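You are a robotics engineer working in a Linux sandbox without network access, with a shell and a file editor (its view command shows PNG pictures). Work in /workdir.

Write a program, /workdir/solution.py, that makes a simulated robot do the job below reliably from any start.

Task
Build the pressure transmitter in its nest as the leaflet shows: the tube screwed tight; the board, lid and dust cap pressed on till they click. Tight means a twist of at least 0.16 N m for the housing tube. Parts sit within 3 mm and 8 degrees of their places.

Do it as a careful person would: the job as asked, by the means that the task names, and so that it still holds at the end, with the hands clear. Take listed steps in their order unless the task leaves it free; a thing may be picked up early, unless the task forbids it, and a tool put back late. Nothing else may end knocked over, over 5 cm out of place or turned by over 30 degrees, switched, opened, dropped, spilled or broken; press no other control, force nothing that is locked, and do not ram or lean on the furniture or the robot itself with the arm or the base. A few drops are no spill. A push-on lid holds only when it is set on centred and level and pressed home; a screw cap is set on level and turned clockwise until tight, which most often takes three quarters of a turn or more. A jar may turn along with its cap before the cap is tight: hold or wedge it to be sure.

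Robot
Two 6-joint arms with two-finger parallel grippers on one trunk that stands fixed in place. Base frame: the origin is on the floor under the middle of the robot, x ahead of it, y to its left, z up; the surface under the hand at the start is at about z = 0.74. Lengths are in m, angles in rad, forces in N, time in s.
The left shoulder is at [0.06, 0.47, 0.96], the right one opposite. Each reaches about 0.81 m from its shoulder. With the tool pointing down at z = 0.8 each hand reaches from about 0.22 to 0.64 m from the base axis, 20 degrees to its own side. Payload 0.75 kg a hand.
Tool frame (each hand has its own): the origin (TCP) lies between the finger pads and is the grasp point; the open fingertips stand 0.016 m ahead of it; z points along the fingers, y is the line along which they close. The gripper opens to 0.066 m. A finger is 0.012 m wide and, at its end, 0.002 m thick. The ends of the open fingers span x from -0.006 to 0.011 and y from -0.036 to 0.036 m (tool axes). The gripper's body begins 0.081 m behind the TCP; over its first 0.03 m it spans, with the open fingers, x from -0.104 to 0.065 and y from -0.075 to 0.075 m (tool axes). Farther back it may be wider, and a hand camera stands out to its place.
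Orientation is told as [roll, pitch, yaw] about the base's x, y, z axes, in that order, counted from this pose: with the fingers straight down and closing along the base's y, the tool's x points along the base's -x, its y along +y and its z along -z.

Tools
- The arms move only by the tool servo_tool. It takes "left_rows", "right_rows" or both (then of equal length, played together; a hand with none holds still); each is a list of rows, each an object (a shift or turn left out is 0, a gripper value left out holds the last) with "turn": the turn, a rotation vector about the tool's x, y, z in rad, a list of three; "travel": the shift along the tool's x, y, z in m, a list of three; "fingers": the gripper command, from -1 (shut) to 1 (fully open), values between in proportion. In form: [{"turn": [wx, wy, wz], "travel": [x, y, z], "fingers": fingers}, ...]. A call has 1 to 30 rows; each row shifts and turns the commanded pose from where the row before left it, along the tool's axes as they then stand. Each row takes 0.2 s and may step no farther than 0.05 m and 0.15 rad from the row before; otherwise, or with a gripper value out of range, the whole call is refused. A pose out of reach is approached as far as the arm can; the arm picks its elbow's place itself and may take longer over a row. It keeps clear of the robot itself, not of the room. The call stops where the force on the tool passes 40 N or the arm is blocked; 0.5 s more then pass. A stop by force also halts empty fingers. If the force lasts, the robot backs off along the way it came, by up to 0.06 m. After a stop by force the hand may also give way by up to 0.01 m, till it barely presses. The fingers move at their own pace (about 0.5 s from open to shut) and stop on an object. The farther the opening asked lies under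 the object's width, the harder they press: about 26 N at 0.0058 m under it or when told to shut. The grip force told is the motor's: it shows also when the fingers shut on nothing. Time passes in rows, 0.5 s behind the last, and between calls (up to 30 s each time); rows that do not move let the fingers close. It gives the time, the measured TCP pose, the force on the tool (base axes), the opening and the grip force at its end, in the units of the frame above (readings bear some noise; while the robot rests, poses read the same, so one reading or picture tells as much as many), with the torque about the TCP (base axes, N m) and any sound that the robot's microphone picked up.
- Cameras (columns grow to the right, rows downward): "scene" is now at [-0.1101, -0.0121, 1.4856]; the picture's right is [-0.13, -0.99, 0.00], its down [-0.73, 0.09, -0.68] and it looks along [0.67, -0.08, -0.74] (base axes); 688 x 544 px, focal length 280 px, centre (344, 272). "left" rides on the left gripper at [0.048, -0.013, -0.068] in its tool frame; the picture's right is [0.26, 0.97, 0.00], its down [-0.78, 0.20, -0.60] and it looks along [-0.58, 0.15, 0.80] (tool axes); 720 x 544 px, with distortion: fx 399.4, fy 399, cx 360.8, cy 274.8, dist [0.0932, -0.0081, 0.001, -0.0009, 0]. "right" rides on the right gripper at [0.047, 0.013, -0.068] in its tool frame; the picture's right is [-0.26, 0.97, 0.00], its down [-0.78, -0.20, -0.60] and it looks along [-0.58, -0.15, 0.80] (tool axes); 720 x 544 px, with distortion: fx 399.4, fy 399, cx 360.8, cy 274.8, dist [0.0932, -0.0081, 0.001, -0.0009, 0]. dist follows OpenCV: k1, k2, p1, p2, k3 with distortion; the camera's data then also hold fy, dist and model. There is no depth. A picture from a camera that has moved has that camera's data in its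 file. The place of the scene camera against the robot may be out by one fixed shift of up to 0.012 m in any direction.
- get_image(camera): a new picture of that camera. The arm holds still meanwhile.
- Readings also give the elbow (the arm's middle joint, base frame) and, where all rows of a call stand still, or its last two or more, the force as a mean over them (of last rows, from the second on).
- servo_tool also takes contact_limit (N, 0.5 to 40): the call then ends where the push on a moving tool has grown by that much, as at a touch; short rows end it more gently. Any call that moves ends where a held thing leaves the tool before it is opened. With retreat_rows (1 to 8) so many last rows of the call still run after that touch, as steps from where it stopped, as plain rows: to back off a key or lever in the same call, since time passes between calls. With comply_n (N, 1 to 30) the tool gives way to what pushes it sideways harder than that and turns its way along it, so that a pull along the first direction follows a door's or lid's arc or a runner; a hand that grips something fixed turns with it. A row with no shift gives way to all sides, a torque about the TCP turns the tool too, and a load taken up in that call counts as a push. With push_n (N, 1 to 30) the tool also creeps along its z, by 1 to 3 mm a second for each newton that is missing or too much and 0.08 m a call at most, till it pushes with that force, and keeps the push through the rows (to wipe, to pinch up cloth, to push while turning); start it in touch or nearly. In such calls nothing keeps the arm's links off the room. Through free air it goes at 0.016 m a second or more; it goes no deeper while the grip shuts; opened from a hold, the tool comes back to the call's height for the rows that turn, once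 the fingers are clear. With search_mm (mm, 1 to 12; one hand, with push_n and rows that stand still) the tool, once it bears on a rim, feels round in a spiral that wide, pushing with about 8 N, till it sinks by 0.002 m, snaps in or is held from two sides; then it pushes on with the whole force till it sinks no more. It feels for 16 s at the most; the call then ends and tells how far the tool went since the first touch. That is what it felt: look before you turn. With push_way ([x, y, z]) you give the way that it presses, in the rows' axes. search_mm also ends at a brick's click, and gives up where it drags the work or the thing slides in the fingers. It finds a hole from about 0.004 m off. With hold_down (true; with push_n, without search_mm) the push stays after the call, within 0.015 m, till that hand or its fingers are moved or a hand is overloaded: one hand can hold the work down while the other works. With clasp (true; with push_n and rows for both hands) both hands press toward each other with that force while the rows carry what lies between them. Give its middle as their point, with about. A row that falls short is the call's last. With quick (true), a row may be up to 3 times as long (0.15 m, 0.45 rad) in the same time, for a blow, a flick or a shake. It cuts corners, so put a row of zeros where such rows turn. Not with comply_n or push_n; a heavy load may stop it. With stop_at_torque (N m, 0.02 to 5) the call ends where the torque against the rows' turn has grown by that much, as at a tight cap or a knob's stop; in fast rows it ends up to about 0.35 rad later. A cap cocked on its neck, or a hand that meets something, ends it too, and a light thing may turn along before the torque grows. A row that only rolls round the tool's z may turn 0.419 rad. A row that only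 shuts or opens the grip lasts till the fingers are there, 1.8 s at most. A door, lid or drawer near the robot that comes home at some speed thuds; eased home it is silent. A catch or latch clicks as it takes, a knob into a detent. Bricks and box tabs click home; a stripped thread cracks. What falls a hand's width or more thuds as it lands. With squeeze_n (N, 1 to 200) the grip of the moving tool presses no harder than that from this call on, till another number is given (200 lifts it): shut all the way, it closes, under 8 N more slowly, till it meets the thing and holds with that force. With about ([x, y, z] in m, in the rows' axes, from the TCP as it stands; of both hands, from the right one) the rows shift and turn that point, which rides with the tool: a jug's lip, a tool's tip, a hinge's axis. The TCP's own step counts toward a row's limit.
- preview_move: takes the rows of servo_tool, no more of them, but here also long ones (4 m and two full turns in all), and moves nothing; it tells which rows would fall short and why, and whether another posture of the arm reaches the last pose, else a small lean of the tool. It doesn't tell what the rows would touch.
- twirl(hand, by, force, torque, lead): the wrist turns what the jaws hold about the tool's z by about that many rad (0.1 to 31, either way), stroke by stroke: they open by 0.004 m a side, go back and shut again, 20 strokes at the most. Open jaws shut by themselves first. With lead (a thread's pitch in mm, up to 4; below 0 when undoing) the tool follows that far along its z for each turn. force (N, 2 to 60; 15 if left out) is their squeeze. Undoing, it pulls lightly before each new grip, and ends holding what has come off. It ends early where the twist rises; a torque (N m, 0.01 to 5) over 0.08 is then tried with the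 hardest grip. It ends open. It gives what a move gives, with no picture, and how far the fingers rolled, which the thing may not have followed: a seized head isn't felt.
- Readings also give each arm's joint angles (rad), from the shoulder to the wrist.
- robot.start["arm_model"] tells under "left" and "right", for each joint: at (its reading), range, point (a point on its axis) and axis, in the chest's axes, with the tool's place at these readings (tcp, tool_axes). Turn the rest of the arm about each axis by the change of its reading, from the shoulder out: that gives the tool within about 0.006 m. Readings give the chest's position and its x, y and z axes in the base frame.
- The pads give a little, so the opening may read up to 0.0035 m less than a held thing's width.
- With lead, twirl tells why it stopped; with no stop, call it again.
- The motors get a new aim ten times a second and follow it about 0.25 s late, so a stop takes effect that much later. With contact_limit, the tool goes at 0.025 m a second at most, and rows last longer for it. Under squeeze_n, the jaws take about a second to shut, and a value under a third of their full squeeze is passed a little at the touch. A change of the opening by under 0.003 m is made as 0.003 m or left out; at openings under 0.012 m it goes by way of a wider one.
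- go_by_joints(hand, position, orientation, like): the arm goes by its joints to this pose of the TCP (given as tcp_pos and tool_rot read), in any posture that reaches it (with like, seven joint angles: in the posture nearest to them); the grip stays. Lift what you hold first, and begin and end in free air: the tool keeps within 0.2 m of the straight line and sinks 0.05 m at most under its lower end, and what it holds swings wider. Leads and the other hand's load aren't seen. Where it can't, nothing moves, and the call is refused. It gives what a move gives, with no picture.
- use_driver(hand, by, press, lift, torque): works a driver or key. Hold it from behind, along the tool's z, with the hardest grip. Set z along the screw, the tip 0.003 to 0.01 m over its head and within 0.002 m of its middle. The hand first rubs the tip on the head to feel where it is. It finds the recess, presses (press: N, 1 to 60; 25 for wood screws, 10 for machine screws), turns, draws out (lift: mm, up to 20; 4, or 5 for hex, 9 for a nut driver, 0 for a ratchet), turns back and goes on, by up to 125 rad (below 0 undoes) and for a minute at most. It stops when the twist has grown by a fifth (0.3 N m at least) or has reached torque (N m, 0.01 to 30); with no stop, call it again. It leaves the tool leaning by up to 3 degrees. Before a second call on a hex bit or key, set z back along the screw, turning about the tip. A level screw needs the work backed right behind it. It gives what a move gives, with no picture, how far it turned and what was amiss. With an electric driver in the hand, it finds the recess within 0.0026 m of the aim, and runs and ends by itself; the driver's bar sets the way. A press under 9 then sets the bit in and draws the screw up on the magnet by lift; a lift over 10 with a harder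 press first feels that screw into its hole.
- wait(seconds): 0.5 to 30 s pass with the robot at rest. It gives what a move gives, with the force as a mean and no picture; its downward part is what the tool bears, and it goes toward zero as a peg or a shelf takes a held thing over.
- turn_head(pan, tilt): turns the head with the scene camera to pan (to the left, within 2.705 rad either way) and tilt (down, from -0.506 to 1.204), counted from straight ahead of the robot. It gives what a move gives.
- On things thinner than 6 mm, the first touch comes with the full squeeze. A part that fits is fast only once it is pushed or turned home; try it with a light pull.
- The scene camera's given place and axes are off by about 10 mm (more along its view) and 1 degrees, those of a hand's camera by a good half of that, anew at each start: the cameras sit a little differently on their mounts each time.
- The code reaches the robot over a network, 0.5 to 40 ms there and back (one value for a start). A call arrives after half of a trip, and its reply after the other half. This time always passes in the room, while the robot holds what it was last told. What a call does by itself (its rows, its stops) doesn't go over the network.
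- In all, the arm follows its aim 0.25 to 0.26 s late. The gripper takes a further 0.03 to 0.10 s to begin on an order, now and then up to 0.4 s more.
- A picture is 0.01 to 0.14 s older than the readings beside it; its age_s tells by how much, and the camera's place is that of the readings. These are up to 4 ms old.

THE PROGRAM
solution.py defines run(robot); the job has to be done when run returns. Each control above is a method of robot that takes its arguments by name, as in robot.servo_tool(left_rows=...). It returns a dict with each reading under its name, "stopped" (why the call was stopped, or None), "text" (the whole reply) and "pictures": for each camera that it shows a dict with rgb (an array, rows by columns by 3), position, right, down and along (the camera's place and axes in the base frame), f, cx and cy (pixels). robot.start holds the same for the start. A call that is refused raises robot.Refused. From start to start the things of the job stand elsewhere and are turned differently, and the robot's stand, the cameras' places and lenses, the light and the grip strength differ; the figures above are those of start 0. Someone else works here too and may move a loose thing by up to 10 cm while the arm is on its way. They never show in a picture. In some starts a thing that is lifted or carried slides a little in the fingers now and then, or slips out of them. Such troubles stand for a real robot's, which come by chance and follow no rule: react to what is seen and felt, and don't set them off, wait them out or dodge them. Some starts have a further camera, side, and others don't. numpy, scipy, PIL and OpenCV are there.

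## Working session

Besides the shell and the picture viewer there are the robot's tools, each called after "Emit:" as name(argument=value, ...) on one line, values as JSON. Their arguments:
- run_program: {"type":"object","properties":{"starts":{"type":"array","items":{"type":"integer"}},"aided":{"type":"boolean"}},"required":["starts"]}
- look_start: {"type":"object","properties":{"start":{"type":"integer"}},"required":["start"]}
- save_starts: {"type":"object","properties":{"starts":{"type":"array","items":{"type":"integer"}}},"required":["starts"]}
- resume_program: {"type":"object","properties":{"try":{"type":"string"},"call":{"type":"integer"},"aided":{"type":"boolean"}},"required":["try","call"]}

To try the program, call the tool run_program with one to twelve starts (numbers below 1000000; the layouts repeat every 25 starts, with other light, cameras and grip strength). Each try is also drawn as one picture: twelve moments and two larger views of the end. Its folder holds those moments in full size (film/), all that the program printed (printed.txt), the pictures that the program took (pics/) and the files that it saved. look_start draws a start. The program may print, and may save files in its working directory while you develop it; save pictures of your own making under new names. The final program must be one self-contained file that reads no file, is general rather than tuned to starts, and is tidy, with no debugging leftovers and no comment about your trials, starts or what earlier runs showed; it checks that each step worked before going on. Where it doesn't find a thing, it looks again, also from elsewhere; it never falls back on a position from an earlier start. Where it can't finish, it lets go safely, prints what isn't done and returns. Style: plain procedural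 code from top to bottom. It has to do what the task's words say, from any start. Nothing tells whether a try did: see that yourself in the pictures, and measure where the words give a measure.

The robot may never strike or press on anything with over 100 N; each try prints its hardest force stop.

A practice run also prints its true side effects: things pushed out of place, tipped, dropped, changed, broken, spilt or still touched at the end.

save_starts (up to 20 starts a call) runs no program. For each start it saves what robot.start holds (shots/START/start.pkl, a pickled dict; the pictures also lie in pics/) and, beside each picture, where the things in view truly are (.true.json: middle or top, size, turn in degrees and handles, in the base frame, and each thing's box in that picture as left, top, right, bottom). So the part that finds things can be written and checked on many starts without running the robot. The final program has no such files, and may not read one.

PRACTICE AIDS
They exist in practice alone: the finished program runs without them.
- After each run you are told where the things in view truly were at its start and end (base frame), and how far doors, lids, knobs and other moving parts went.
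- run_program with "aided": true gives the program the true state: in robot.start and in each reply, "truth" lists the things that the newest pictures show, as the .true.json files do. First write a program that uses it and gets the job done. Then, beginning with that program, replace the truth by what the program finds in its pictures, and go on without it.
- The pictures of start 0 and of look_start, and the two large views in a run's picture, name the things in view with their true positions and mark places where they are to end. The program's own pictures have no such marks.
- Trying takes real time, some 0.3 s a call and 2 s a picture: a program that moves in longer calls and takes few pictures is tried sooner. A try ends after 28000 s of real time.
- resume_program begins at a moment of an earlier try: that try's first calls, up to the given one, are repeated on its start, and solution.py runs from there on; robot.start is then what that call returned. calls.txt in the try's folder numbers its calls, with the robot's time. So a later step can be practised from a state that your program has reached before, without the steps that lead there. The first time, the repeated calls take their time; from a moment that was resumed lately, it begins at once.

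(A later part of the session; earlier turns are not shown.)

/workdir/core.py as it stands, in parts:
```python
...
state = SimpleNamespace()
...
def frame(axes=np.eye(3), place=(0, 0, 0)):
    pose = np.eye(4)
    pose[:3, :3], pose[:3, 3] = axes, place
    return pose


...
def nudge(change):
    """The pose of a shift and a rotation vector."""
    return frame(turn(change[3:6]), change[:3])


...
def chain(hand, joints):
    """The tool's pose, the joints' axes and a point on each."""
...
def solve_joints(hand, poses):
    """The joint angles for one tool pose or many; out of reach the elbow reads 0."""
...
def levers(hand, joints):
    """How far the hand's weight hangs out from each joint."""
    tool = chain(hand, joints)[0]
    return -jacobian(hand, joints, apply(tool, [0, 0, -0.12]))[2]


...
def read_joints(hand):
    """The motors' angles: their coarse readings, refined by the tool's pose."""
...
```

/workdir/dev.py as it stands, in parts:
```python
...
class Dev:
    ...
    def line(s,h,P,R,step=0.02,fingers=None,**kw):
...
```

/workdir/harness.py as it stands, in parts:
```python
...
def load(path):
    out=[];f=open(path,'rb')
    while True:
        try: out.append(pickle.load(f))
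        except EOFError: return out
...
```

```bash
cd /workdir && grep -v ' inch ' runs/031_start0/log.txt | cut -c1-190
```

```text
46 examine   holder True [499.02 228.49 755.73] lean 0 TRUE [496 227 757] yaw -84.0 tilt 0
48 examine   cell True [351.63 228.07 746.08] lean 0 TRUE [350 226 747] yaw -161.0 tilt 0
50 examine   port True [356.2  103.78 764.38] lean 0 TRUE [354 103 766] yaw 108.0 tilt 0
53 examine   carrier True [389.4  -38.45 752.39] lean 0 TRUE [388 -38 752] yaw 143.0 tilt 0
55 examine   cap True [ 556.79 -159.52  747.51] lean 0 TRUE [ 555 -160  748] yaw -34.0 tilt 0
57 examine   lid True [ 481.74 -173.53  753.57] lean 0 TRUE [ 479 -174  754] yaw -147.0 tilt 0
59 examine   tube True [ 402.59 -264.94  758.73] lean 90 TRUE [ 398 -266  761] yaw 33.0 tilt 91
59 take_stock   
port     [0.35 0.1  0.77] [ 2.2   0.78 -1.62] lean 0.2/0 dyaw 0.1
gasket   [0.5  0.22 0.77] [ 3.12  1.59 -1.29] lean 0.2/0 dyaw 0.0
cell     [0.35 0.23 0.75] [ 1.63  2.07 -0.92] lean 0.2/0 dyaw 0.0
carrier  [ 0.39 -0.04  0.75] [ 1.4  -0.45  0.39] lean 0.1/0 dyaw -0.3
board    [0.5  0.18 0.78] [ 3.01  1.83 -1.4 ] lean 0.2/0 dyaw 0.4
tube     [ 0.4  -0.27  0.76] [ 4.59  1.06 -2.27] lean 89.9/91 dyaw 0.4
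lid      [ 0.48 -0.17  0.75] [ 2.74  0.47 -0.43] lean 0.2/0 dyaw -0.0
cap      [ 0.56 -0.16  0.75] [ 1.79  0.48 -0.49] lean 0.1/0 dyaw 0.0
holder   [0.5  0.23 0.76] [ 3.02  1.49 -1.27] lean 0.2/0 dyaw 0.4
== checkpoint stock after call 59
61 plan   port cost 1.85 left relay False q [-0.91  0.56  1.75  0.06  0.62 -0.22] [-0.86  0.99  0.87 -0.04  1.08  0.2 ]
64 resight   port True [355.99 103.43 763.69] lean 0 TRUE [354 103 766] yaw 108.0 tilt 0
66 resight   port True [355.89 103.59 764.13] lean 0 TRUE [354 103 766] yaw 108.0 tilt 0
68 settle left True 1 calls [ 0.4  0.2 -0.7 -2.4 -2.3  3.6]
72 settle left True 3 calls [ 0.1 -0.2 -0.5 -2.6 -0.1  1.9]
73 set_fingers left True -> 40.7 26.0N
74 pick left  
75 play left RAISED Lost() w0.0
75 travel left RAISED Lost() w0.0
75 insert left RAISED Lost() w0.0
77 empty left  
79 examine   port True [353.75 101.13 764.13] lean 0 TRUE [352 100 766] yaw 106.0 tilt 0
79 fasten  False port
81 plan   port cost 1.85 left relay False q [-0.91  0.56  1.76  0.06  0.61 -0.19] [-0.86  0.99  0.87 -0.04  1.08  0.2 ]
84 resight   port True [354.03 100.94 763.99] lean 0 TRUE [352 100 766] yaw 106.0 tilt 0
86 resight   port True [353.98 100.9  763.95] lean 0 TRUE [352 100 766] yaw 106.0 tilt 0
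97 settle left True 10 calls [-0.3  0.6 -3.3  2.8  5.4  3.9]
108 settle left True 10 calls [-2.2  2.2 -3.7  1.2  2.1 -1.2]
109 set_fingers left True -> 40.7 25.7N
110 pick left  
113 watch left True 
115 gauge left True rel [-0.5 -2.1 41.3 -3.6 13.3 -3.7] intool [ 7.93  0.04 19.41] axis [-220.    5. -975.] sup 0.73
125 settle left True 10 calls [ 1.3 -0.7  0.7 -3.9 -8.9 -2.1]
127 gauge left True rel [ -0.7   0.6  26.1 -28.    3.8   1.8] intool [ 8.45  0.09 20.48] axis [-185.    4. -983.] sup 0.75
137 settle left True 10 calls [-2.3  3.2 -3.7 10.9  6.8 -2.3]
139 gauge left True rel [-0.  -3.8 31.6 -6.1  3.3 -2.6] intool [ 8.41 -0.23 20.63] axis [-192.    7. -981.] sup 0.71
141 settle left True 2 calls [-0.5  0.1 -0.3  3.3  1.3  1.8]
143 gauge left True rel [ 0.9 -0.9 28.8 -7.4 -3.5  6. ] intool [ 7.87  0.13 20.2 ] axis [-188.    3. -982.] sup 0.72
148 settle left True 5 calls [ 0.3  0.6 -1.2 -1.  -2.8  1.9]
150 gauge left True rel [-0.5 -0.1 29.2  8.4  5.5 -2.1] intool [ 7.94  0.28 20.15] axis [-194.    7. -981.] sup 0.73
150 line_up left True 
199 lower left  49 calls left -0.6
200 bear left True (1,) z[453.84  -2.67 782.38] F[-5.0, 6.2, -0.8] twist -0.05 w40.7
202 insert left  
208 inspect  True port rel [-0.5  0.2 -0.4 -0.9  7.8 -0.1] sup 0.75 TRUE [450   0 777] yaw 90.0 tilt 0
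208 fasten  True port
208 note_built   port
== checkpoint port after call 208
211 plan   gasket cost 2.70 left relay False q [-0.5   0.6   1.69 -0.11  0.54  0.26] [-0.89  0.87  1.06  0.04  0.9  -0.12]
214 resight   gasket True [499.67 218.45 770.78] lean 0 TRUE [497 217 772] yaw -84.0 tilt 0
216 resight   gasket True [499.29 218.39 770.79] lean 0 TRUE [497 217 772] yaw -84.0 tilt 0
224 settle left True 7 calls [-0.4  0.4 -1.6  1.5  7.2  2. ]
235 settle left True 10 calls [-0.3  0.5 -0.9  3.9  6.3 -2.5]
236 set_fingers left True -> 21.2 3.7N
237 pick left  
240 watch left True 
242 gauge left True rel [-2.7  0.1 21.1  4.4  2.4  0. ] intool [ 3.72 -0.09 17.23] axis [-312.    3. -950.] sup 0.96
248 settle left True 6 calls [-0.   0.1 -1.8  2.9 -2.1 -7.2]
250 gauge left True rel [ 0.  -0.2 12.5 -9.3  1.3  0. ] intool [ 3.87 -0.13 17.49] axis [-320.    5. -947.] sup 1.00
250 line_up left True 
273 lower left  23 calls left -0.8
275 insert left  
281 inspect  True gasket rel [-0.3 -0.1 -0.1  1.  -0.   0. ] sup 0.98 TRUE [450   0 797] yaw -89.0 tilt 0
281 fasten  True gasket
281 note_built   gasket
== checkpoint gasket after call 281
284 plan   cell cost 2.04 left relay False q [-0.71  0.42  2.15  0.09  0.37 -0.25] [-0.88  0.95  0.85  0.02  1.13 -0.11]
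287 resight   cell True [351.63 227.45 745.87] lean 0 TRUE [350 226 747] yaw -161.0 tilt 0
289 resight   cell True [351.72 227.57 745.43] lean 0 TRUE [350 226 747] yaw -161.0 tilt 0
300 settle left True 10 calls [-0.7  0.9 -1.2  5.   2.  -4.7]
303 settle left True 2 calls [-0.   0.  -1.1  3.   1.8 -3.8]
304 set_fingers left True -> 24.6 26.5N
305 pick left  
308 watch left True 
310 gauge left True rel [ 3.6  0.2 26.9  6.5 -3.5  0. ] intool [ 4.36 -0.34 18.96] axis [-224.   -6. -975.] sup 0.93
314 settle left True 4 calls [ 0.2  0.4 -0.7 -0.7 -4.8  0.4]
316 gauge left True rel [ 0.  -0.2  7.8 -0.   3.6  0. ] intool [ 4.28 -0.28 18.69] axis [-223.   -7. -975.] sup 0.95
316 line_up left True 
328 lower left  12 calls left 1.4
329 bear left True (1,) z[453.69  -0.03 808.69] F[-13.9, 15.2, 2.7] twist 0.02 w24.6
331 insert left  
337 inspect  True cell rel [0.5 0.1 0.1 2.6 1.9 0. ] sup 0.99 TRUE [451   0 807] yaw -178.0 tilt 0
337 fasten  True cell
337 note_built   cell
== checkpoint cell after call 337
340 plan   carrier cost 2.31 left relay False q [-1.06  0.98  1.02  0.25  0.9  -0.8 ] [-0.83  0.88  0.99 -0.17  1.    0.55]
343 resight   carrier True [388.35 -37.35 753.28] lean 0 TRUE [388 -38 752] yaw 143.0 tilt 0
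345 resight   carrier True [388.6  -37.66 752.87] lean 0 TRUE [388 -38 752] yaw 143.0 tilt 0
352 settle left True 6 calls [-0.4  0.5 -1.1 -1.  -0.5 -0.7]
363 settle left True 10 calls [-1.2  2.3 -2.3  6.9  0.9 -3.4]
364 set_fingers left True -> 31.3 25.8N
365 pick left  
368 watch left True 
370 gauge left True rel [-2.7 -3.8 26.4  2.6 -9.2 -3.3] intool [ 5.75 -0.04 19.03] axis [-341.   -5. -940.] sup 0.78
379 settle left True 9 calls [-0.9  0.5 -0.1  5.2  1.8 -6.9]
381 gauge left True rel [-0.3 -1.1  9.9  3.7 -0.3  6.5] intool [ 5.9   0.12 19.26] axis [-347.   -1. -938.] sup 0.76
386 settle left True 5 calls [-0.4  0.5 -1.6  5.   3.6 -4.1]
388 gauge left True rel [-0.5 -0.4 11.7 -7.1 12.1  4. ] intool [ 5.8   0.05 19.17] axis [-340.   -3. -941.] sup 0.74
388 line_up left True 
409 lower left  21 calls left 0.0
410 bear left True (1,) z[453.66  -1.45 814.91] F[1.7, -1.5, 6.9] twist 0.00 w31.3
412 insert left  
418 inspect  True carrier rel [  0.6   0.3  -0.2  11.9  -1.2 -73. ] sup 0.88 TRUE [450   0 819] yaw 86.0 tilt 0
418 fasten  True carrier
418 note_built   carrier
== checkpoint carrier after call 418
421 plan   board cost 3.90 left relay False q [-0.47  0.69  1.45 -0.35  0.86  1.19] [-0.8   0.9   0.84 -0.25  1.2   0.91]
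424 resight   board True [503.51 183.55 779.2 ] lean 0 TRUE [501 182 781] yaw -84.0 tilt 0
426 resight   board True [504.1  183.54 780.1 ] lean 0 TRUE [501 182 781] yaw -84.0 tilt 0
434 settle left True 7 calls [-0.7  0.7 -0.9  2.4  4.5  4.2]
443 settle left True 8 calls [-0.3  0.1 -1.6 -2.3  1.1 -1.7]
444 set_fingers left True -> 0.5 26.4N
445 pick left  
448 watch left True 
450 gauge left True rel [ 0.6  2.  36.7 15.4 -9.3  0.1] intool [ 5.07  0.23 18.43] axis [-302.    1. -953.] sup 0.82
453 settle left True 3 calls [-0.  -0.5  0.2 -1.2  2.6  1. ]
455 gauge left True rel [-0.6  0.2 17.   1.   7.4  2.1] intool [ 4.97  0.45 18.29] axis [-308.    3. -951.] sup 0.80
455 line_up left True 
491 lower left  36 calls left 0.9
492 HEARD  snap
492 bear left True (np.int64(5),) z[451.48   1.44 843.71] F[10.2, -11.1, 9.5] twist -0.04 w0.5
493 bear left True (1,) z[451.57   1.25 844.04] F[-7.2, 6.9, 2.7] twist 0.01 w0.5
495 insert left  
501 inspect  True board rel [ -0.1  -0.4   0.2 -18.2   0.5  -2. ] sup 0.68 TRUE [450   1 836] yaw -94.0 tilt 0
501 fasten  True board
501 note_built   board
== checkpoint board after call 501
504 plan   tube cost 9.02 right relay False q [ 0.55  1.03  1.09 -0.02  1.76 -0.03] [ 1.09  0.85  1.21 -1.    0.9   1.68]
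507 resight   tube True [ 401.36 -265.56  759.31] lean 90 TRUE [ 398 -266  761] yaw 33.0 tilt 91
509 resight   tube True [ 401.29 -266.01  758.78] lean 90 TRUE [ 398 -266  761] yaw 33.0 tilt 91
511 settle right True 1 calls [ 0.   0.1 -0.1 -4.2  4.3 -5.6]
513 settle right True 1 calls [-0.3 -0.3 -0.3 -2.6  5.1 -1.2]
514 set_fingers right True -> 39.3 25.9N
515 pick right  
518 watch right True 
520 gauge right True rel [-0.5  0.7 80.9 -8.8 11.3  0. ] intool [4.09 0.33 5.38] axis [-757.    1. -654.] sup 0.81
526 settle right True 6 calls [-0.3 -0.1 -0.  -2.3  2.6 -2.8]
528 gauge right True rel [ 0.3  0.2 73.9  2.4 -4.8  0. ] intool [4.31 0.4  5.37] axis [-755.    2. -656.] sup 0.83
528 line_up right True 
569 lower right  41 calls left 1.4
570 bear right True (1,) z[461.48   0.26 829.77] F[-5.0, -9.3, 6.5] twist 0.06 w39.3
572 insert right  
578 inspect  True tube rel [-0.1 -0.1  4.5 -0.2  0.4  0. ] sup 0.83 TRUE [450   0 830] yaw -180.0 tilt 0
584 settle left True 2 calls [-0.6  0.6 -2.6  3.5  4.3 -0.2]
585 set_fingers left True -> 39.6 26.0N
589 settle left True 1 calls [ 0.   1.3 -2.4  9.5  1.9  0.3]
590 set_fingers left True -> 39.6 25.4N
594 settle left True 1 calls [-0.6  0.3 -2.3  7.1  1.9 -4.2]
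595 set_fingers left True -> 39.6 25.9N
600 settle left True 2 calls [ 0.1  0.1 -1.2  5.1  3.2  3.8]
601 set_fingers left True -> 39.3 26.1N
606 settle left True 2 calls [ 0.5  0.7 -4.   7.6  5.3 -2.3]
607 set_fingers left True -> 39.6 26.4N
612 settle left True 2 calls [ 0.   0.1 -5.2  5.7  5.  -0.9]
613 set_fingers left True -> 39.3 26.2N
618 settle left True 2 calls [ 0.3  0.4 -3.5  7.6  8.   1.9]
619 set_fingers left True -> 39.3 25.7N
625 settle left True 3 calls [-0.4  0.5 -3.9  7.5  6.9 -4.7]
626 set_fingers left True -> 39.3 26.4N
631 settle left True 2 calls [ 0.1 -0.1 -3.5  0.2  1.9 -1.8]
632 set_fingers left True -> 39.1 26.0N
636 settle left True 1 calls [-0.6 -1.2 -2.2 -3.3  0.2  6.6]
637 set_fingers left True -> 39.1 26.3N
643 settle left True 3 calls [-0.1  1.8 -3.6  7.5  5.3  5.2]
644 set_fingers left True -> 39.1 26.0N
650 settle left True 3 calls [-0.8 -0.5 -3.9 -1.2  4.8  3.8]
651 set_fingers left True -> 39.1 25.7N
658 settle left True 4 calls [-0.2  0.1 -5.   3.8  6.2  0.5]
659 set_fingers left True -> 39.1 25.9N
660 play left False stopped in row 3 (left hand): the torque grew by the amount asked; the commanded pose is now the measured one
661 bear left True (4, 0.44999999999999996) z[451.4    1.01 854.72] F[10.3, -16.2, 8.3] twist 0.23 w39.1
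662 bear left True (4, 0.44999999999999996) z[449.93   0.96 854.95] F[-2.3, 2.6, 2.4] twist 0.22 w39.1
663 bear left True (4, 0.44999999999999996) z[448.63   1.21 855.16] F[-5.2, 7.0, 2.1] twist 0.35 w39.1
663 is_tight left True 
664 bear left True (2,) z[448.43   1.17 855.23] F[1.3, -2.1, 2.7] twist -0.01 w39.1
666 screw_tube  True 
672 inspect  True tube rel [-0.3 -0.2  0.2 -2.6  3.7  0. ] sup 0.84 TRUE [450   0 825] yaw -179.0 tilt 0
672 fasten  True tube
672 note_built   tube
== checkpoint tube after call 672
675 plan   lid cost 1.61 right relay False q [ 0.59  0.67  1.65  0.09  0.53 -0.23] [ 0.89  0.79  0.97 -0.03  1.07  0.11]
678 resight   lid True [ 481.65 -173.63  752.86] lean 0 TRUE [ 479 -174  754] yaw -147.0 tilt 0
680 resight   lid True [ 481.38 -173.6   753.29] lean 0 TRUE [ 479 -174  754] yaw -147.0 tilt 0
687 settle right True 6 calls [ 0.5 -0.5  0.2 -3.6  3.7 -3.2]
690 settle right True 2 calls [-0.4  0.3  0.2  2.1 -0.8 -2.2]
691 set_fingers right True -> 38.4 25.6N
692 pick right  
695 watch right True 
697 gauge right True rel [-2.9  0.  14.3 -6.9 10.4  0. ] intool [ 2.8   0.17 16.3 ] axis [-305.   -2. -952.] sup 0.61
702 settle right True 5 calls [-0.   0.1  1.9  0.8  3.5 -6.2]
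704 gauge right True rel [  0.4   0.2   7.5   4.5 -13.1   0. ] intool [ 2.71  0.23 16.95] axis [-295.    1. -955.] sup 0.68
704 line_up right True 
710 lower right  6 calls left 1.2
711 bear right True (np.int64(5),) z[451.17  -0.05 869.54] F[-5.8, -7.0, 7.0] twist 0.01 w38.4
712 bear right True (np.int64(8),) z[451.1   -0.16 869.44] F[1.5, 0.7, 12.9] twist -0.02 w38.4
713 bear right True (np.int64(11),) z[450.95  -0.39 869.32] F[1.1, 2.8, 15.6] twist 0.06 w38.4
714 HEARD  snap
714 bear right True (np.int64(14),) z[449.3   -1.31 868.6 ] F[-2.8, -2.1, 16.2] twist -0.05 w38.4
715 bear right True (1,) z[450.45  -0.24 868.73] F[2.8, 2.9, 6.4] twist -0.01 w38.4
717 insert right  
723 inspect  True lid rel [ 0.   0.1  0.1 -0.2 -2.   0. ] sup 0.95 TRUE [450   0 873] yaw -144.0 tilt 0
723 fasten  True lid
723 note_built   lid
== checkpoint lid after call 723
726 plan   cap cost 1.75 right relay False q [ 0.57  0.81  1.39 -0.04  0.52  0.08] [ 0.89  0.69  1.13 -0.05  0.91  0.13]
729 resight   cap True [ 556.51 -159.26  747.19] lean 0 TRUE [ 555 -160  748] yaw -34.0 tilt 0
731 resight   cap True [ 556.53 -159.3   747.25] lean 0 TRUE [ 555 -160  748] yaw -34.0 tilt 0
737 settle right True 5 calls [-0.4  0.1 -0.8  5.5 -1.2  1.8]
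742 settle right True 4 calls [ 0.4 -0.4  0.5  1.5 -1.6 -2.5]
743 set_fingers right True -> 17.3 15.7N
744 pick right  
747 watch right True 
749 gauge right True rel [ -1.3  -1.7  20.1   1.  -12.3   0. ] intool [ 2.71  0.5  16.93] axis [-391.    3. -920.] sup 0.94
754 settle right True 5 calls [-0.7 -0.1  0.  -2.6  5.2  0.7]
756 gauge right True rel [ 1.  -0.2 15.   2.2 -7.   0. ] intool [ 2.52  0.31 16.97] axis [-389.    3. -921.] sup 0.92
760 settle right True 4 calls [ 0.1  0.5  0.8 -2.5  2.3  0.8]
762 gauge right True rel [-0.1 -0.6 14.3 -0.9 -4.8  0. ] intool [ 2.45  0.19 16.87] axis [-389.    6. -921.] sup 0.93
762 line_up right True 
771 lower right  9 calls left 2.0
772 bear right True (np.int64(5),) z[450.91  -0.63 882.95] F[8.4, 10.5, 13.2] twist 0.07 w17.3
773 HEARD  snap
773 bear right True (np.int64(8),) z[449.93  -1.08 881.93] F[6.2, 8.9, 14.0] twist -0.01 w17.3
774 bear right True (1,) z[451.    -0.19 881.68] F[-0.1, 0.3, 5.5] twist -0.05 w17.3
776 insert right  
782 inspect  True cap rel [  0.3  -0.    0.3  -8.6 -24.9   0.1] sup 0.85 TRUE [450   0 883] yaw -20.0 tilt 0
782 fasten  True cap
782 note_built   cap
== checkpoint cap after call 782
END ['port', 'gasket', 'cell', 'carrier', 'board', 'tube', 'lid', 'cap'] 784 calls 1198 s; clock 1070.7
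```

View /workdir/runs/031_start0/film.png

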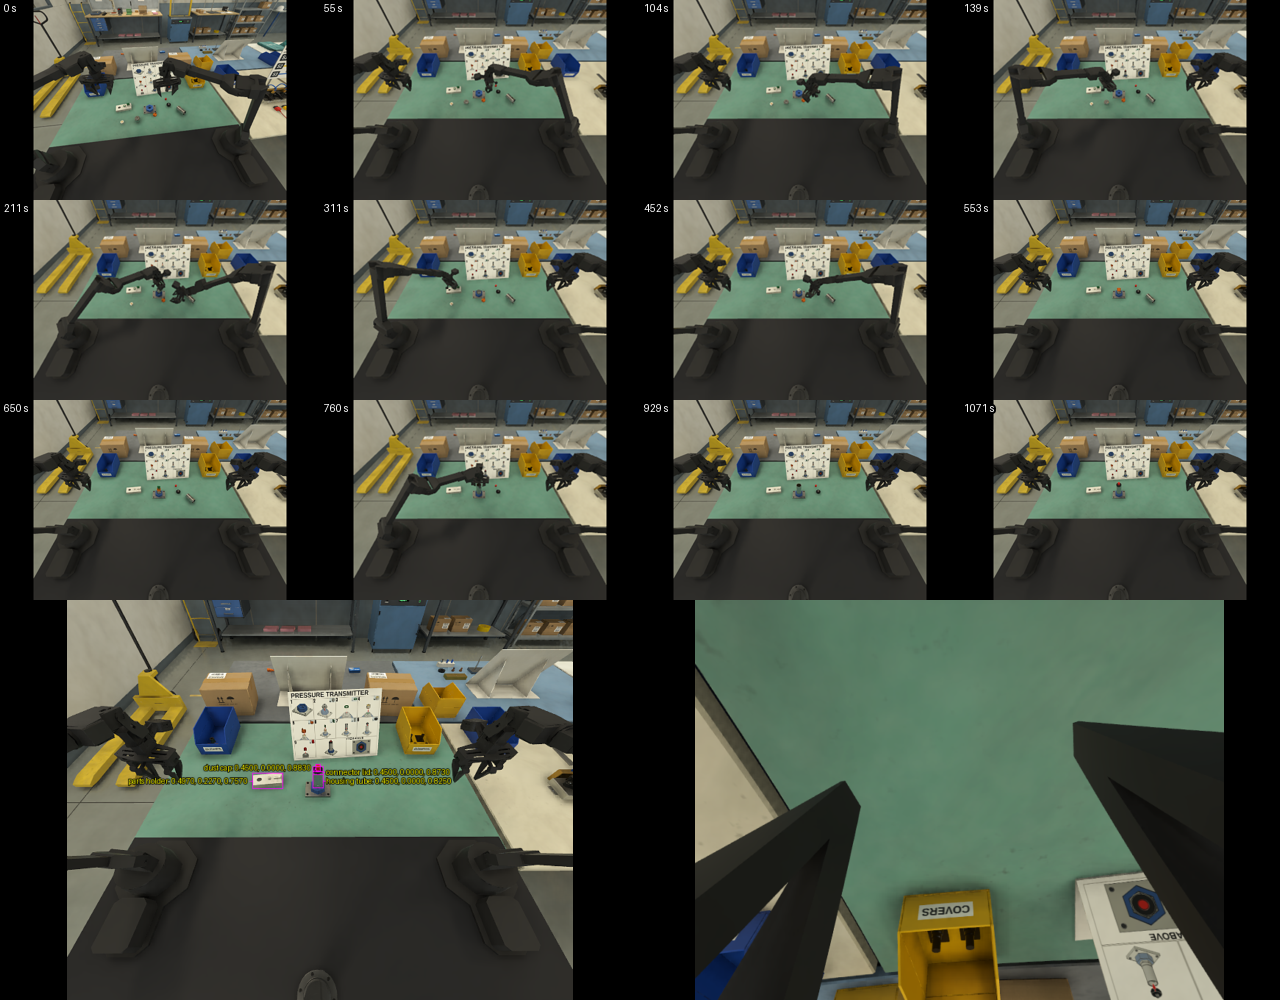

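```bash
cd /workdir && awk '($1>=86 && $1<=108) || ($1>=151 && $1<=199)' runs/031_start0/log.txt | cut -c1-130; grep -v ' inch \|set_fingers\|resight\|examine' runs/031_start1/log.txt | awk '$2!="settle" || $5>6' | cut -c1-150 | tail -n +12 | grep -v 'checkpoint\|note_built\|watch\|line_up\| pick\|fasten  True' | head -70
```

```text
86 resight   port True [353.98 100.9  763.95] lean 0 TRUE [352 100 766] yaw 106.0 tilt 0
88 inch left True [-2.3  3.6 -8.1 14.2 11.7 -5.8] z810.2 push 0 F[-1.9, 2.3, 0.3] w52.4
89 inch left True [-1.4  2.5 -6.2 10.1  4.2 -3.5] z808.3 push 0 F[-3.5, 3.1, 1.2] w52.4
90 inch left True [-1.  -0.  -6.  -3.4  3.4 -1.7] z808.0 push 0 F[-5.3, 7.5, 1.4] w52.4
91 inch left True [-2.5  2.5 -5.8  7.5  8.3 -3.3] z807.9 push 0 F[-2.6, 3.8, 3.1] w52.4
92 inch left True [-0.7  1.7 -3.2 11.6  7.  -8.9] z805.2 push 0 F[1.8, -1.9, 1.2] w52.4
93 inch left True [-0.1  0.9 -2.8  6.1  6.8  0.8] z804.9 push 0 F[-2.3, 3.2, 0.2] w52.4
94 inch left True [-1.   0.8 -2.9  7.7  7.9 -6.8] z805.0 push 0 F[-2.3, 2.3, 1.2] w52.4
95 inch left True [-0.5  0.6 -2.8  4.9  6.9  3.7] z804.9 push 0 F[-4.0, 6.0, 0.0] w52.4
96 inch left True [-0.5  0.6 -2.8  4.6  6.7  3.7] z804.9 push 0 F[-4.9, 4.6, 0.9] w52.4
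97 inch left True [-0.3  0.6 -3.3  2.8  5.4  3.9] z805.3 push 0 F[-4.5, 5.9, 1.7] w52.4
97 settle left True 10 calls [-0.3  0.6 -3.3  2.8  5.4  3.9]
99 inch left True [ 1.2  2.3 -3.9 -1.  -0.8  3.3] z769.8 push 0 F[-6.0, 5.6, 2.7] w52.4
100 inch left True [-0.5  1.9 -4.4 -0.3  1.1  0.1] z770.2 push 0 F[-6.2, 6.7, 2.3] w52.4
101 inch left True [-2.2  2.6 -3.6  9.6  7.5 -2.3] z769.4 push 0 F[1.2, -2.3, 2.5] w52.4
102 inch left True [-0.9  1.9 -3.1  6.4  1.  -5.4] z768.9 push 0 F[-4.5, 5.4, 1.9] w52.4
103 inch left True [-0.9  1.9 -2.3  5.5  0.2 -5.5] z768.1 push 0 F[-4.5, 5.8, 1.9] w52.4
104 inch left True [-0.9  1.9 -2.3  5.5  0.2 -5.5] z768.1 push 0 F[-3.7, 4.5, 2.0] w52.4
105 inch left True [-0.4 -0.9 -1.9 -8.2 -2.2 -5.3] z767.8 push 0 F[-4.0, 6.4, 1.2] w52.4
106 inch left True [-1.3  1.2 -2.3  0.5  1.9  1.2] z768.1 push 0 F[-2.8, 3.2, 2.0] w52.4
107 inch left True [-1.1 -0.2 -2.2 -4.2 -0.2 -9.1] z768.1 push 0 F[-4.5, 6.3, 1.3] w52.4
108 inch left True [-2.2  2.2 -3.7  1.2  2.1 -1.2] z769.5 push 0 F[-1.6, 1.9, 3.6] w52.4
108 settle left True 10 calls [-2.2  2.2 -3.7  1.2  2.1 -1.2]
151 inch left True [-0.4  0.4 -4.5  4.2  3.8  2.8] z781.7 push 0 F[16.5, -17.7, -5.6] w40.7
152 inch left True [ 0.2  0.3 -1.7  3.2  1.8  0.7] z781.4 push 0 F[-5.0, 5.4, -2.6] w40.7
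153 inch left True [ 0.9 -0.8 -0.5 -2.  -2.   0.5] z779.9 push 2 F[-12.9, 15.6, -2.5] w40.7
154 inch left True [ 1.5 -0.2 -0.2 -3.  -2.7 -0.6] z778.1 push 2 F[-7.0, 7.3, -1.0] w40.7
155 inch left True [-2.5  0.2 -2.   4.8  2.5 -7.2] z778.1 push 0 F[-2.3, 3.7, -0.8] w40.7
156 inch left True [-0.3 -0.2 -1.6 -0.4 -1.6 -3. ] z777.7 push 0 F[-10.8, 12.1, -2.7] w40.7
157 inch left True [-0.3  0.7 -1.5  2.4 -2.1 -3.3] z777.2 push 2 F[-5.0, 4.4, -0.7] w40.7
158 inch left True [ 0.5  0.4 -0.8  1.9 -4.9 -3.8] z776.0 push 0 F[11.2, -12.6, -3.1] w40.7
159 inch left True [-1.3  1.2 -2.7  4.3  0.4 -3.4] z776.6 push 0 F[-13.0, 16.2, -2.1] w40.7
160 inch left True [-1.1  1.1 -1.8  3.8 -0.3 -3.9] z776.4 push 0 F[13.0, -14.5, -7.9] w40.7
161 inch left True [ 0.2  0.4 -1.6  0.1 -1.1 -1.7] z776.0 push 2 F[14.2, -16.2, -6.3] w40.7
162 inch left True [-0.2  0.7 -0.8  3.1 -1.1 -1.8] z774.8 push 2 F[-5.7, 6.6, -0.5] w40.7
163 inch left True [-1.  -0.4 -1.9 -4.   4.  -2.1] z774.7 push 0 F[4.4, -4.8, -3.0] w40.7
164 inch left True [-0.7 -0.1 -2.1 -2.7  2.6 -2.6] z774.8 push 0 F[6.4, -7.1, -3.4] w40.7
165 inch left True [ 1.4 -1.9  0.  -8.1 -6.1 -2.9] z772.7 push 2 F[-4.7, 4.5, -4.0] w40.7
166 inch left True [ 0.3 -0.5 -2.2 -2.  -1.4 -3.8] z772.9 push 0 F[-10.3, 11.7, -0.8] w40.7
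167 inch left True [ 0.1 -0.2 -2.  -1.5 -1.1 -3.8] z772.9 push 0 F[-10.5, 10.8, -1.3] w40.7
168 inch left True [-0.5  0.6  1.   3.1  3.2 -2.2] z769.9 push 2 F[-2.4, 4.3, -1.2] w40.7
169 inch left True [ 0.4  0.5 -1.1  1.8  0.2 -2. ] z769.0 push 0 F[-12.8, 14.0, -2.0] w40.7
170 inch left True [ 0.1  0.5 -2.   1.8  0.7 -2.3] z769.0 push 0 F[-7.3, 7.7, -0.8] w40.7
171 inch left True [-0.2  0.8 -2.   3.1  1.8 -2.4] z769.0 push 0 F[-8.1, 8.6, -1.5] w40.7
172 inch left True [ 0.2 -0.   1.9 -1.9 -2.3 -2.6] z765.1 push 2 F[-7.8, 9.7, -1.6] w40.7
173 inch left True [ 0.3  0.1 -2.2 -2.  -2.8 -2.2] z765.3 push 0 F[-3.0, 4.7, -3.4] w40.7
174 inch left True [-0.9  1.3 -2.4  3.2  1.9 -2.4] z765.7 push 0 F[8.1, -10.5, -2.6] w40.7
175 inch left True [ 1.  -0.7  2.  -0.6 -1.2 -2.9] z761.7 push 2 F[16.9, -17.4, -7.1] w40.7
176 inch left True [ 0.1  0.4 -1.7  5.2  1.7 -2.2] z761.3 push 0 F[-1.0, 1.2, 0.4] w40.7
177 inch left True [ 0.1  0.3 -1.9  2.7 -0.4 -2.2] z761.3 push 0 F[-14.5, 17.6, -1.3] w40.7
178 inch left True [ 0.2 -0.  -0.   0.  -2.4 -2.2] z759.3 push 2 F[-5.7, 6.6, 0.4] w40.7
179 inch left True [-0.4  0.5 -1.9  1.4  0.6 -1.8] z759.2 push 0 F[-5.3, 6.3, -0.6] w40.7
180 inch left True [-0.4  0.4 -1.8  1.1  0.4 -1.8] z759.0 push 0 F[-5.9, 6.1, -0.8] w40.7
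181 inch left True [ 0.1 -0.2 -0.6 -1.  -0.9 -1.8] z757.6 push 2 F[4.6, -4.5, -0.4] w40.7
182 inch left True [-0.5 -0.  -1.9 -0.   1.7 -1.1] z757.5 push 0 F[-6.1, 8.8, -0.3] w40.7
183 inch left True [-0.7  0.2 -1.9  1.1  2.  -1.9] z757.4 push 0 F[-1.9, 2.5, -0.5] w40.7
184 inch left True [ 0.5 -0.7  0.4 -3.5 -3.6 -2.1] z755.0 push 2 F[-12.8, 14.6, -0.7] w40.7
185 inch left True [-0.8  0.3 -1.3 -1.  -0.9 -2.2] z754.3 push 0 F[-13.1, 13.3, -1.6] w40.7
186 inch left True [-0.1 -0.6 -2.9  4.3  3.7 -1.9] z755.2 push 0 F[16.1, -18.4, -7.1] w40.7
187 inch left True [ 0.   0.8 -3.   9.8  3.2 -2.8] z756.2 push 0 F[-5.8, 6.1, -1.3] w40.7
188 inch left True [-0.6  0.4 -2.3  2.9 -2.3 -2.8] z756.4 push 2 F[-13.2, 15.4, -1.2] w40.7
189 inch left True [-1.1 -0.2 -1.  -0.8  3.   0.6] z755.5 push 2 F[-5.1, 6.3, 1.2] w40.7
190 inch left True [ 0.7 -0.5  1.2 -4.3  1.1  5.4] z752.2 push 3 F[-7.7, 8.6, 0.1] w40.7
191 inch left True [-0.2  0.5 -2.1  1.  -3.6  1.1] z752.3 push 0 F[0.4, -0.8, -7.4] w40.7
192 inch left True [-0.3  0.6 -1.8  4.3 -0.1  2.5] z752.1 push 0 F[16.5, -18.7, -7.7] w40.7
193 inch left True [ 0.1 -0.1  0.1  1.6 -2.4  2.4] z750.0 push 2 F[-2.6, 3.8, -0.2] w40.7
194 inch left True [-0.3 -0.4 -1.7  0.2 -0.8  3.2] z749.7 push 0 F[-10.9, 11.6, 0.4] w40.7
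195 inch left True [-0.5  0.2 -2.  -1.   0.1  1. ] z749.6 push 0 F[-15.6, 18.0, 1.0] w40.7
196 inch left True [-0.7  0.3 -1.7  1.3  2.2  0.7] z749.3 push 2 F[12.7, -14.8, 1.0] w40.7
197 inch left True [-0.7  0.3 -2.   2.7  0.8  1.3] z749.3 push 0 F[-0.5, 1.6, 1.9] w40.7
198 inch left True [-0.7  0.3 -2.   2.8  0.8  1.3] z749.3 push 0 F[-1.5, 1.8, 1.5] w40.7
199 inch left True [-0.7  0.3 -2.   2.8  0.8  1.3] z749.3 push 2 F[-0.9, 0.3, 1.3] w40.7
199 lower left  49 calls left -0.6
61 plan   port cost 6.57 left relay False q [-0.64  1.08  0.73 -0.1   1.15  0.47] [-0.89  1.01  0.83  0.09  1.11 -0.41]
83 gauge left True rel [-0.1  3.2 34.1  6.6 -9.1  2.8] intool [ 3.47 -0.39 15.33] axis [-206.   -5. -979.] sup 0.78
87 gauge left True rel [ 0.1 -0.3 28.5 -0.7  1.3  3.3] intool [ 3.56 -0.22 15.31] axis [-209.   -5. -978.] sup 0.72
102 lower left  15 calls left 0.2
103 bear left True (1,) z[456.15   1.4  777.4 ] F[2.6, -4.1, 4.3] twist -0.01 w46.5
105 insert left  
111 inspect  True port rel [-0.1  0.1 -0.3 -1.8  4.4 -6.3] sup 0.75 TRUE [450   0 777] yaw -30.0 tilt 0
114 plan   gasket cost 2.71 left relay False q [-0.71  0.6   1.69 -0.05  0.53  0.11] [-0.88  0.88  1.05  0.04  0.9  -0.12]
130 settle left True 7 calls [ 0.4 -0.6 -0.3 -3.2 -5.3 -1.5]
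137 gauge left True rel [-0.6 -0.8 17.5 -5.8  5.6  0. ] intool [ 4.54 -0.53 16.52] axis [-311.    0. -951.] sup 0.95
143 gauge left True rel [-0.1  0.4 11.9 -4.1  5.8  0. ] intool [ 4.64 -0.55 16.36] axis [-316.    0. -949.] sup 0.96
151 lower left  8 calls left -0.1
153 insert left  
159 inspect  True gasket rel [-0.2 -0.1 -0.1  2.9 -1.3 -0. ] sup 0.94 TRUE [450   0 797] yaw -90.0 tilt 0
162 plan   cell cost 1.56 left relay False q [-0.53  0.53  1.95  0.22  0.37 -0.45] [-0.88  0.86  1.04  0.04  0.92 -0.12]
183 gauge left True rel [ 1.2 -0.5 25.3  2.3 -2.9  0. ] intool [ 3.26 -0.4  16.42] axis [-319.    1. -948.] sup 0.88
191 gauge left True rel [-0.5  0.7  7.7  7.5 -1.9  0. ] intool [ 3.24 -0.53 16.34] axis [-319.   -2. -948.] sup 0.96
197 gauge left True rel [-0.3 -0.2  7.8 -4.1 -1.1  0. ] intool [ 3.44 -0.47 16.43] axis [-319.   -3. -948.] sup 0.95
206 lower left  9 calls left 0.4
207 bear left True (1,) z[455.64   0.87 805.48] F[-7.5, 10.4, 3.0] twist 0.04 w24.5
209 insert left  
215 inspect  True cell rel [ 0.5 -0.2 -0.   4.  -1.1  0. ] sup 0.98 TRUE [450  -1 807] yaw -105.0 tilt 0
218 plan   carrier cost 6.93 right relay False q [ 0.77  1.13  0.71 -0.08  1.11  0.36] [ 0.86  0.96  0.81  0.04  1.17 -0.21]
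241 settle right True 10 calls [ 0.4 -0.2 -0.7 -0.6 -2.8 -0. ]
248 gauge right True rel [ 1.1  0.  15.9 25.7 41.1 10.3] intool [ 2.77  0.53 19.22] axis [-256.   -0. -967.] sup 0.66
256 gauge right True rel [ 0.6 -0.7  8.9 -1.1 -6.7  3.6] intool [ 2.6   0.55 19.37] axis [-257.   -4. -966.] sup 0.65
264 gauge right True rel [-0.2  0.1 10.  -0.1 -0.1  7.3] intool [ 3.05  0.64 19.33] axis [-260.   -5. -966.] sup 0.66
273 lower right  9 calls left 0.2
274 bear right True (1,) z[456.08  -0.02 813.99] F[1.6, 2.0, 7.8] twist 0.00 w31.4
276 insert right  
282 inspect  True carrier rel [ 0.6 -0.4 -0.2  8.5 -0.5 -1.5] sup 0.87 TRUE [451   0 819] yaw 90.0 tilt 0
285 plan   board cost 3.69 left relay False q [-0.67  0.69  1.45 -0.33  0.83  1.1 ] [-0.8   0.9   0.85 -0.23  1.17  0.83]
302 gauge left True rel [-0.6 -0.8 21.2  1.9 16.4 -7.1] intool [ 3.86  0.06 16.8 ] axis [-316.   -0. -949.] sup 0.83
309 settle left True 7 calls [-0.1 -0.2 -0.6  0.4  1.4  2.5]
311 gauge left True rel [ -0.1  -0.   17.7  -0.7  -6.  -13.8] intool [ 3.94  0.05 16.72] axis [-310.    2. -951.] sup 0.81
322 lower left  11 calls left 1.3
323 HEARD  snap
323 bear left True (np.int64(5),) z[456.19   1.31 842.14] F[4.1, -4.6, 10.1] twist 0.02 w0.4
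324 bear left True (1,) z[456.4    1.2  842.26] F[-1.7, 2.7, 5.7] twist -0.04 w0.4
326 insert left  
332 inspect  True board rel [ 0.  -0.1  0.3 -1.9 -0.6  0.2] sup 0.61 TRUE [451   0 836] yaw -89.0 tilt 0
335 plan   tube cost 9.80 right relay False q [0.18 0.73 1.76 0.85 1.06 0.75] [ 0.74  0.72  1.48  1.17  0.46 -1.54]
354 gauge right True rel [-0.9  2.3 80.4 14.2 13.9  0.1] intool [4.33 0.37 4.96] axis [-750.   -5. -662.] sup 0.79
359 gauge right True rel [ 0.4  0.1 74.1 -3.9 -8.6  0. ] intool [4.15 0.53 4.69] axis [-749.   -5. -663.] sup 0.80
398 lower right  39 calls left 0.9
399 bear right True (1,) z[458.01  11.64 828.45] F[-2.2, -2.3, 3.8] twist 0.07 w39.0
401 insert right  
407 inspect  True tube rel [0.  0.1 4.4 0.8 1.6 0. ] sup 0.77 TRUE [450   0 830] yaw -103.0 tilt 0
469 play left False stopped in row 19 (left hand): the torque grew by the amount asked; the commanded pose is now the measured one
470 bear left True (4, 0.44999999999999996) z[455.64   2.66 849.55] F[10.4, -10.3, 6.7] twist 0.40 w39.0
470 is_tight left True 
471 bear left True (2,) z[455.49   2.42 849.53] F[0.1, -2.1, 1.9] twist 0.10 w39.0
473 screw_tube  True 
479 inspect  True tube rel [-0.  -0.3  0.1  1.6 -1.6 -0. ] sup 0.83 TRUE [450   0 825] yaw -106.0 tilt 0
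482 plan   lid cost 1.77 right relay False q [ 0.66  0.63  1.72  0.09  0.49 -0.2 ] [ 0.88  0.8   0.94 -0.03  1.08  0.1 ]
504 gauge right True rel [ -2.1   0.3  16.7  14.6 -14.9   0.1] intool [ 3.78  0.71 16.54] axis [-281.    1. -960.] sup 0.78
509 gauge right True rel [-0.1  0.1 11.   2.9 -7.5  0. ] intool [ 3.92  0.67 16.69] axis [-277.    3. -961.] sup 0.76
516 lower right  7 calls left 1.6
517 bear right True (np.int64(5),) z[456.57   0.99 869.91] F[6.7, 8.5, 13.2] twist 0.01 w38.4
518 bear right True (np.int64(8),) z[456.21   0.68 869.91] F[6.9, 8.6, 16.1] twist 0.03 w38.4
519 bear right True (np.int64(11),) z[455.76   0.19 869.87] F[5.2, 5.9, 17.7] twist -0.03 w38.4
520 bear right True (np.int64(14),) z[455.55  -0.15 869.85] F[8.6, 10.4, 20.1] twist 0.02 w38.4
521 HEARD  snap
521 bear right True (np.int64(17),) z[454.68  -0.38 869.12] F[9.2, 11.4, 23.3] twist 0.00 w38.4
522 bear right True (1,) z[454.94  -0.32 869.13] F[2.1, 1.8, 5.7] twist 0.03 w38.4
524 insert right  
530 inspect  True lid rel [-0.1  0.1 -0.   3.8  3.6  0. ] sup 0.94 TRUE [450   0 873] yaw 114.0 tilt 0
533 plan   cap cost 1.82 right relay False q [ 0.64  0.8   1.41  0.1   0.51 -0.2 ] [ 0.89  0.7   1.11 -0.05  0.92  0.11]
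553 gauge right True rel [-1.8 -0.9 20.9  9.3 -6.5  0. ] intool [ 2.4   1.17 16.72] axis [-386.   -1. -923.] sup 0.88
557 gauge right True rel [ -0.2   0.2  14.4 -22.8  19.2   0.1] intool [ 2.18  1.28 16.89] axis [-406.    1. -914.] sup 0.88
```

```bash
cd /workdir && python3 - <<'EOF'
import pickle,numpy as np
np.set_printoptions(precision=1,suppress=True,linewidth=200)
import core
for s in (0,1):
  for t in ('port','gasket','carrier','tube','cap'):
    n,d=pickle.load(open(f'runs/031_start{s}/ck_{t}.pkl','rb'))
    print(s,t,*[(d['lag_change'][h]*1000).ravel() for h in ('left','right')])
EOF
du -sh runs/031_start0/* | sort -h | tail -5; nproc; tail -1 runs/031_start1/log.txt; head -c 1500 runs/031_start0/calls.txt
```

```text
0 port [-0.3 -5.8 -4.6 -1.2  0.1 -0.9 -1.4 -9.1 -9.5  1.9  3.7 -2.6] [0. 0. 0. 0. 0. 0. 0. 0. 0. 0. 0. 0.]
0 gasket [  0.5  -5.8  -3.8  -1.2  -2.2   9.2  -2.5 -10.   -8.   -8.5   2.3  -2.6] [0. 0. 0. 0. 0. 0. 0. 0. 0. 0. 0. 0.]
0 carrier [ -0.7 -10.   -2.7   0.4   0.5   4.   -2.8 -10.   -7.    0.6   3.8  -1.1] [0. 0. 0. 0. 0. 0. 0. 0. 0. 0. 0. 0.]
0 tube [ -0.6 -10.    0.9  -6.1  -6.2   4.   -2.5 -10.   -4.3  -2.4  -2.6  -0.9] [-1.3  0.2  2.9 -4.8 -4.9  0.5 -2.2 -3.4  1.5 -4.2  0.2  1. ]
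0 cap [ -0.6 -10.    0.9  -6.1  -6.2   4.   -2.5 -10.   -4.3  -2.4  -2.6  -0.9] [-1.4  5.5  5.5 -2.6 -6.6 -0.8 -0.8  0.   3.   1.5 -2.6 -0.7]
1 port [ 0.8  3.   0.7 -0.1  1.6  1.5  0.   0.3 -5.7 -0.3  1.6 -0. ] [0. 0. 0. 0. 0. 0. 0. 0. 0. 0. 0. 0.]
1 gasket [  1.2   5.    0.7  -2.2  10.    1.5   0.    3.9 -10.    1.4   5.8  -1. ] [0. 0. 0. 0. 0. 0. 0. 0. 0. 0. 0. 0.]
1 carrier [ 2.8  5.1 -2.   0.4  7.4  1.2  1.3  2.9 -8.9  0.3  6.9 -0.6] [-2.6  0.3  1.5 -0.7 -3.2 -1.1 -2.9 -2.  -0.7  3.1  4.5  0.9]
1 tube [ 6.1  4.6  4.6 -0.8  0.5  3.6  3.  -5.5 -6.4 -1.6  1.6  2.8] [-1.2  0.2  1.5 -1.5 -3.3 -5.2 -2.5 -2.5  1.5  8.8  1.3  2.8]
1 cap [ 6.1  4.6  4.6 -0.8  0.5  3.6  3.  -5.5 -6.4 -1.6  1.6  2.8] [-3.1 -0.6  7.6  0.6 -8.9 -1.1 -2.7 -5.3  6.   1.4  0.   1.5]
1.6M	runs/031_start0/ck_tube.pkl
2.4M	runs/031_start0/film
11M	runs/031_start0/fits
60M	runs/031_start0/pics
136M	runs/031_start0/replies.pkl
2
END ['port', 'gasket', 'cell', 'carrier', 'board', 'tube', 'lid', 'cap'] 591 calls 1073 s; clock 856.7
1 1.6 s go_by_joints
2 3.3 s go_by_joints
3 4.4 s turn_head
4 4.5 s get_image
5 5.6 s servo_tool
6 5.6 s get_image
7 6.6 s servo_tool
8 6.6 s get_image
9 12.1 s servo_tool
10 12.2 s get_image
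11 14.8 s servo_tool
12 14.9 s get_image
13 18.0 s servo_tool
14 18.0 s get_image
15 21.7 s servo_tool
16 21.7 s get_image
17 24.7 s servo_tool
18 24.7 s get_image
19 27.8 s servo_tool
20 27.9 s get_image
21 34.0 s servo_tool
22 34.0 s get_image
23 41.0 s servo_tool
24 41.9 s servo_tool
25 41.9 s get_image
26 42.9 s servo_tool
27 42.9 s get_image
28 48.6 s servo_tool
29 48.7 s get_image
30 51.6 s servo_tool
31 51.6 s get_image
32 54.9 s servo_tool
33 55.0 s get_image
34 58.8 s servo_tool
35 58.8 s get_image
36 62.4 s servo_tool
37 62.5 s get_image
38 66.3 s servo_tool
39 66.3 s get_image
40 72.9 s servo_tool
41 73.0 s get_image
42 79.1 s servo_tool
43 82.7 s get_image
44 82.8 s get_image
45 87.1 s servo_tool
46 87.1 s get_image
47 90.8 s servo_tool
48 90.8 s get_image
49 93.3 s servo_tool
50 93.3 s get_image
51 98.9 s servo_tool
52 104.2 s servo_tool
53 104.2 s get_image
54 107.7 s servo_tool
55 107.7 s get_image
56 110.0 s servo_tool
57 110.0 s get_image
58 112.7 s servo_tool
59 112.7 s get_image
60 116.6 s servo_tool
61 116.6 s get_image
62 117.7 s servo_tool
63 122.5 s servo_tool
64 122.5 s get_image
65 124.7 s servo_tool
66 124.7 s get_image
67 126.0 s servo_tool
68 126.9 s servo_tool
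69 128.9 s servo_tool
70 129.8 s servo_tool
71 130.8 s servo_tool
72 131.7 s servo_tool
73 133.2 s s
```

```bash
cd /workdir && cat > lagdata.py <<'EOF'
import core as c, harness as H, numpy as np, pickle, sys
from core import state
from scipy.spatial.transform import Rotation
def extract(run):
    log=H.load(f'runs/{run}/replies.pkl');cmd={};q={};out=[];state.reply=log[0][2]
    for h in c.HANDS: q[h]=c.read_joints(h)
    for i,(n,kw,r) in enumerate(log[1:],1):
        if isinstance(r,str) or n not in('servo_tool','go_by_joints'): continue
        state.reply=r
        if n=='go_by_joints':
            h=kw['hand'];cmd[h]=c.frame(Rotation.from_euler('xyz',kw['orientation']).as_matrix()@c.DOWN,kw['position']);q[h]=c.read_joints(h);continue
        h='left' if 'left_rows' in kw else 'right';a0=c.solve_joints(h,cmd[h]);prev=a0;last=np.zeros(6)
        for row in kw[h+'_rows']:
            cmd[h]=cmd[h]@c.nudge(np.r_[row['travel'],row['turn']]);a=c.solve_joints(h,cmd[h]);last=np.where(abs(a-prev)>1e-5,a-prev,last);prev=a
        q1=c.read_joints(h)
        if r['stopped']: cmd[h]=c.chain(h,q1)[0]
        else: out.append(dict(i=i,hand=h,q0=q[h],q1=q1,a0=a0,a=a,rows=len(kw[h+'_rows']),w=r[h+'_opening'],g=r[h+'_gripper_force'],last=last,F=r[h+'_wrist_force'],lev=c.levers(h,q1)))
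        q[h]=q1
    return out
if __name__=='__main__':
    for run in sys.argv[1:]: pickle.dump(extract(run),open(f'runs/{run}/lag.pkl','wb'))
EOF
python3 lagdata.py 031_start0 031_start1; cat plot.py | head -30
cat > lagplot.py <<'EOF'
import pickle,numpy as np,cv2,sys
rows=[]
for run in sys.argv[1:]:
  D=pickle.load(open(f'runs/{run}/lag.pkl','rb'))
  for h in('left','right'):
    d=[x for x in D if x['hand']==h and x['g']<2 and x['rows']>=2];row=[]
    for j in range(6):
        im=np.full((200,230,3),255,np.uint8)
        for y in range(-20,61,10): cv2.line(im,(0,150-int(y*2.4)),(229,150-int(y*2.4)),(0,0,0) if y==0 else (220,220,220))
        for x in d:
            mv=x['q1'][j]-x['q0'][j];lag=(x['q1'][j]-x['a'][j])*1000
            u={0:x['lev'][1]/0.65,1:x['lev'][1]/0.65,2:x['lev'][2]/0.45}.get(j,(x['lev'][j]+.1)/.2)
            if abs(mv)<1.5e-3: continue
            col=((0,0,255) if mv>0 else (255,0,0)) if x['rows']==2 else ((0,170,255) if mv>0 else (255,200,0))
            cv2.circle(im,(int(u*229),150-int(lag*2.4)),1,col,-1)
        cv2.rectangle(im,(0,0),(229,199),(0,0,0));cv2.putText(im,f'{run} {h} {j}',(3,12),0,.4,(0,0,0));row.append(im)
    rows.append(np.hstack(row))
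cv2.imwrite('v/a.png',np.vstack(rows))
EOF
python3 lagplot.py 031_start0 031_start1
```

```text
import numpy as np,cv2
def panel(series,title='',w=300,h=240,line=False):
    im=np.full((h,w,3),255,np.uint8);X=np.concatenate([np.asarray(s[0],float) for s in series]);Y=np.concatenate([np.asarray(s[1],float) for s in series])
    x0,x1,y0,y1=X.min(),X.max()+1e-9,Y.min(),Y.max()+1e-9
    f=lambda x,y:(int(40+(w-50)*(x-x0)/(x1-x0)),int(h-20-(h-40)*(y-y0)/(y1-y0)))
    if y0<0<y1: cv2.line(im,f(x0,0),f(x1,0),(200,200,200))
    if x0<0<x1: cv2.line(im,f(0,y0),f(0,y1),(200,200,200))
    for s,c in zip(series,[(200,0,0),(0,0,220),(0,150,0),(0,0,0),(200,0,200),(0,150,200)]*5):
        p=[f(x,y) for x,y in zip(s[0],s[1])]
        for a in p: cv2.circle(im,a,2,c,-1)
        if line: cv2.polylines(im,[np.array(p,np.int32)],False,c)
    for t,p in((f'{y1:.3g}',(0,25)),(f'{y0:.3g}',(0,h-22)),(f'{x0:.3g}',(35,h-4)),(f'{x1:.3g}',(w-45,h-4)),(title,(60,12))): cv2.putText(im,t,p,0,0.4,(0,0,0))
    return im
def save(ps,cols,out='v/a.png'):
    while len(ps)%cols: ps.append(ps[0]*0)
    cv2.imwrite(out,np.vstack([np.hstack(ps[i:i+cols]) for i in range(0,len(ps),cols)]))
```

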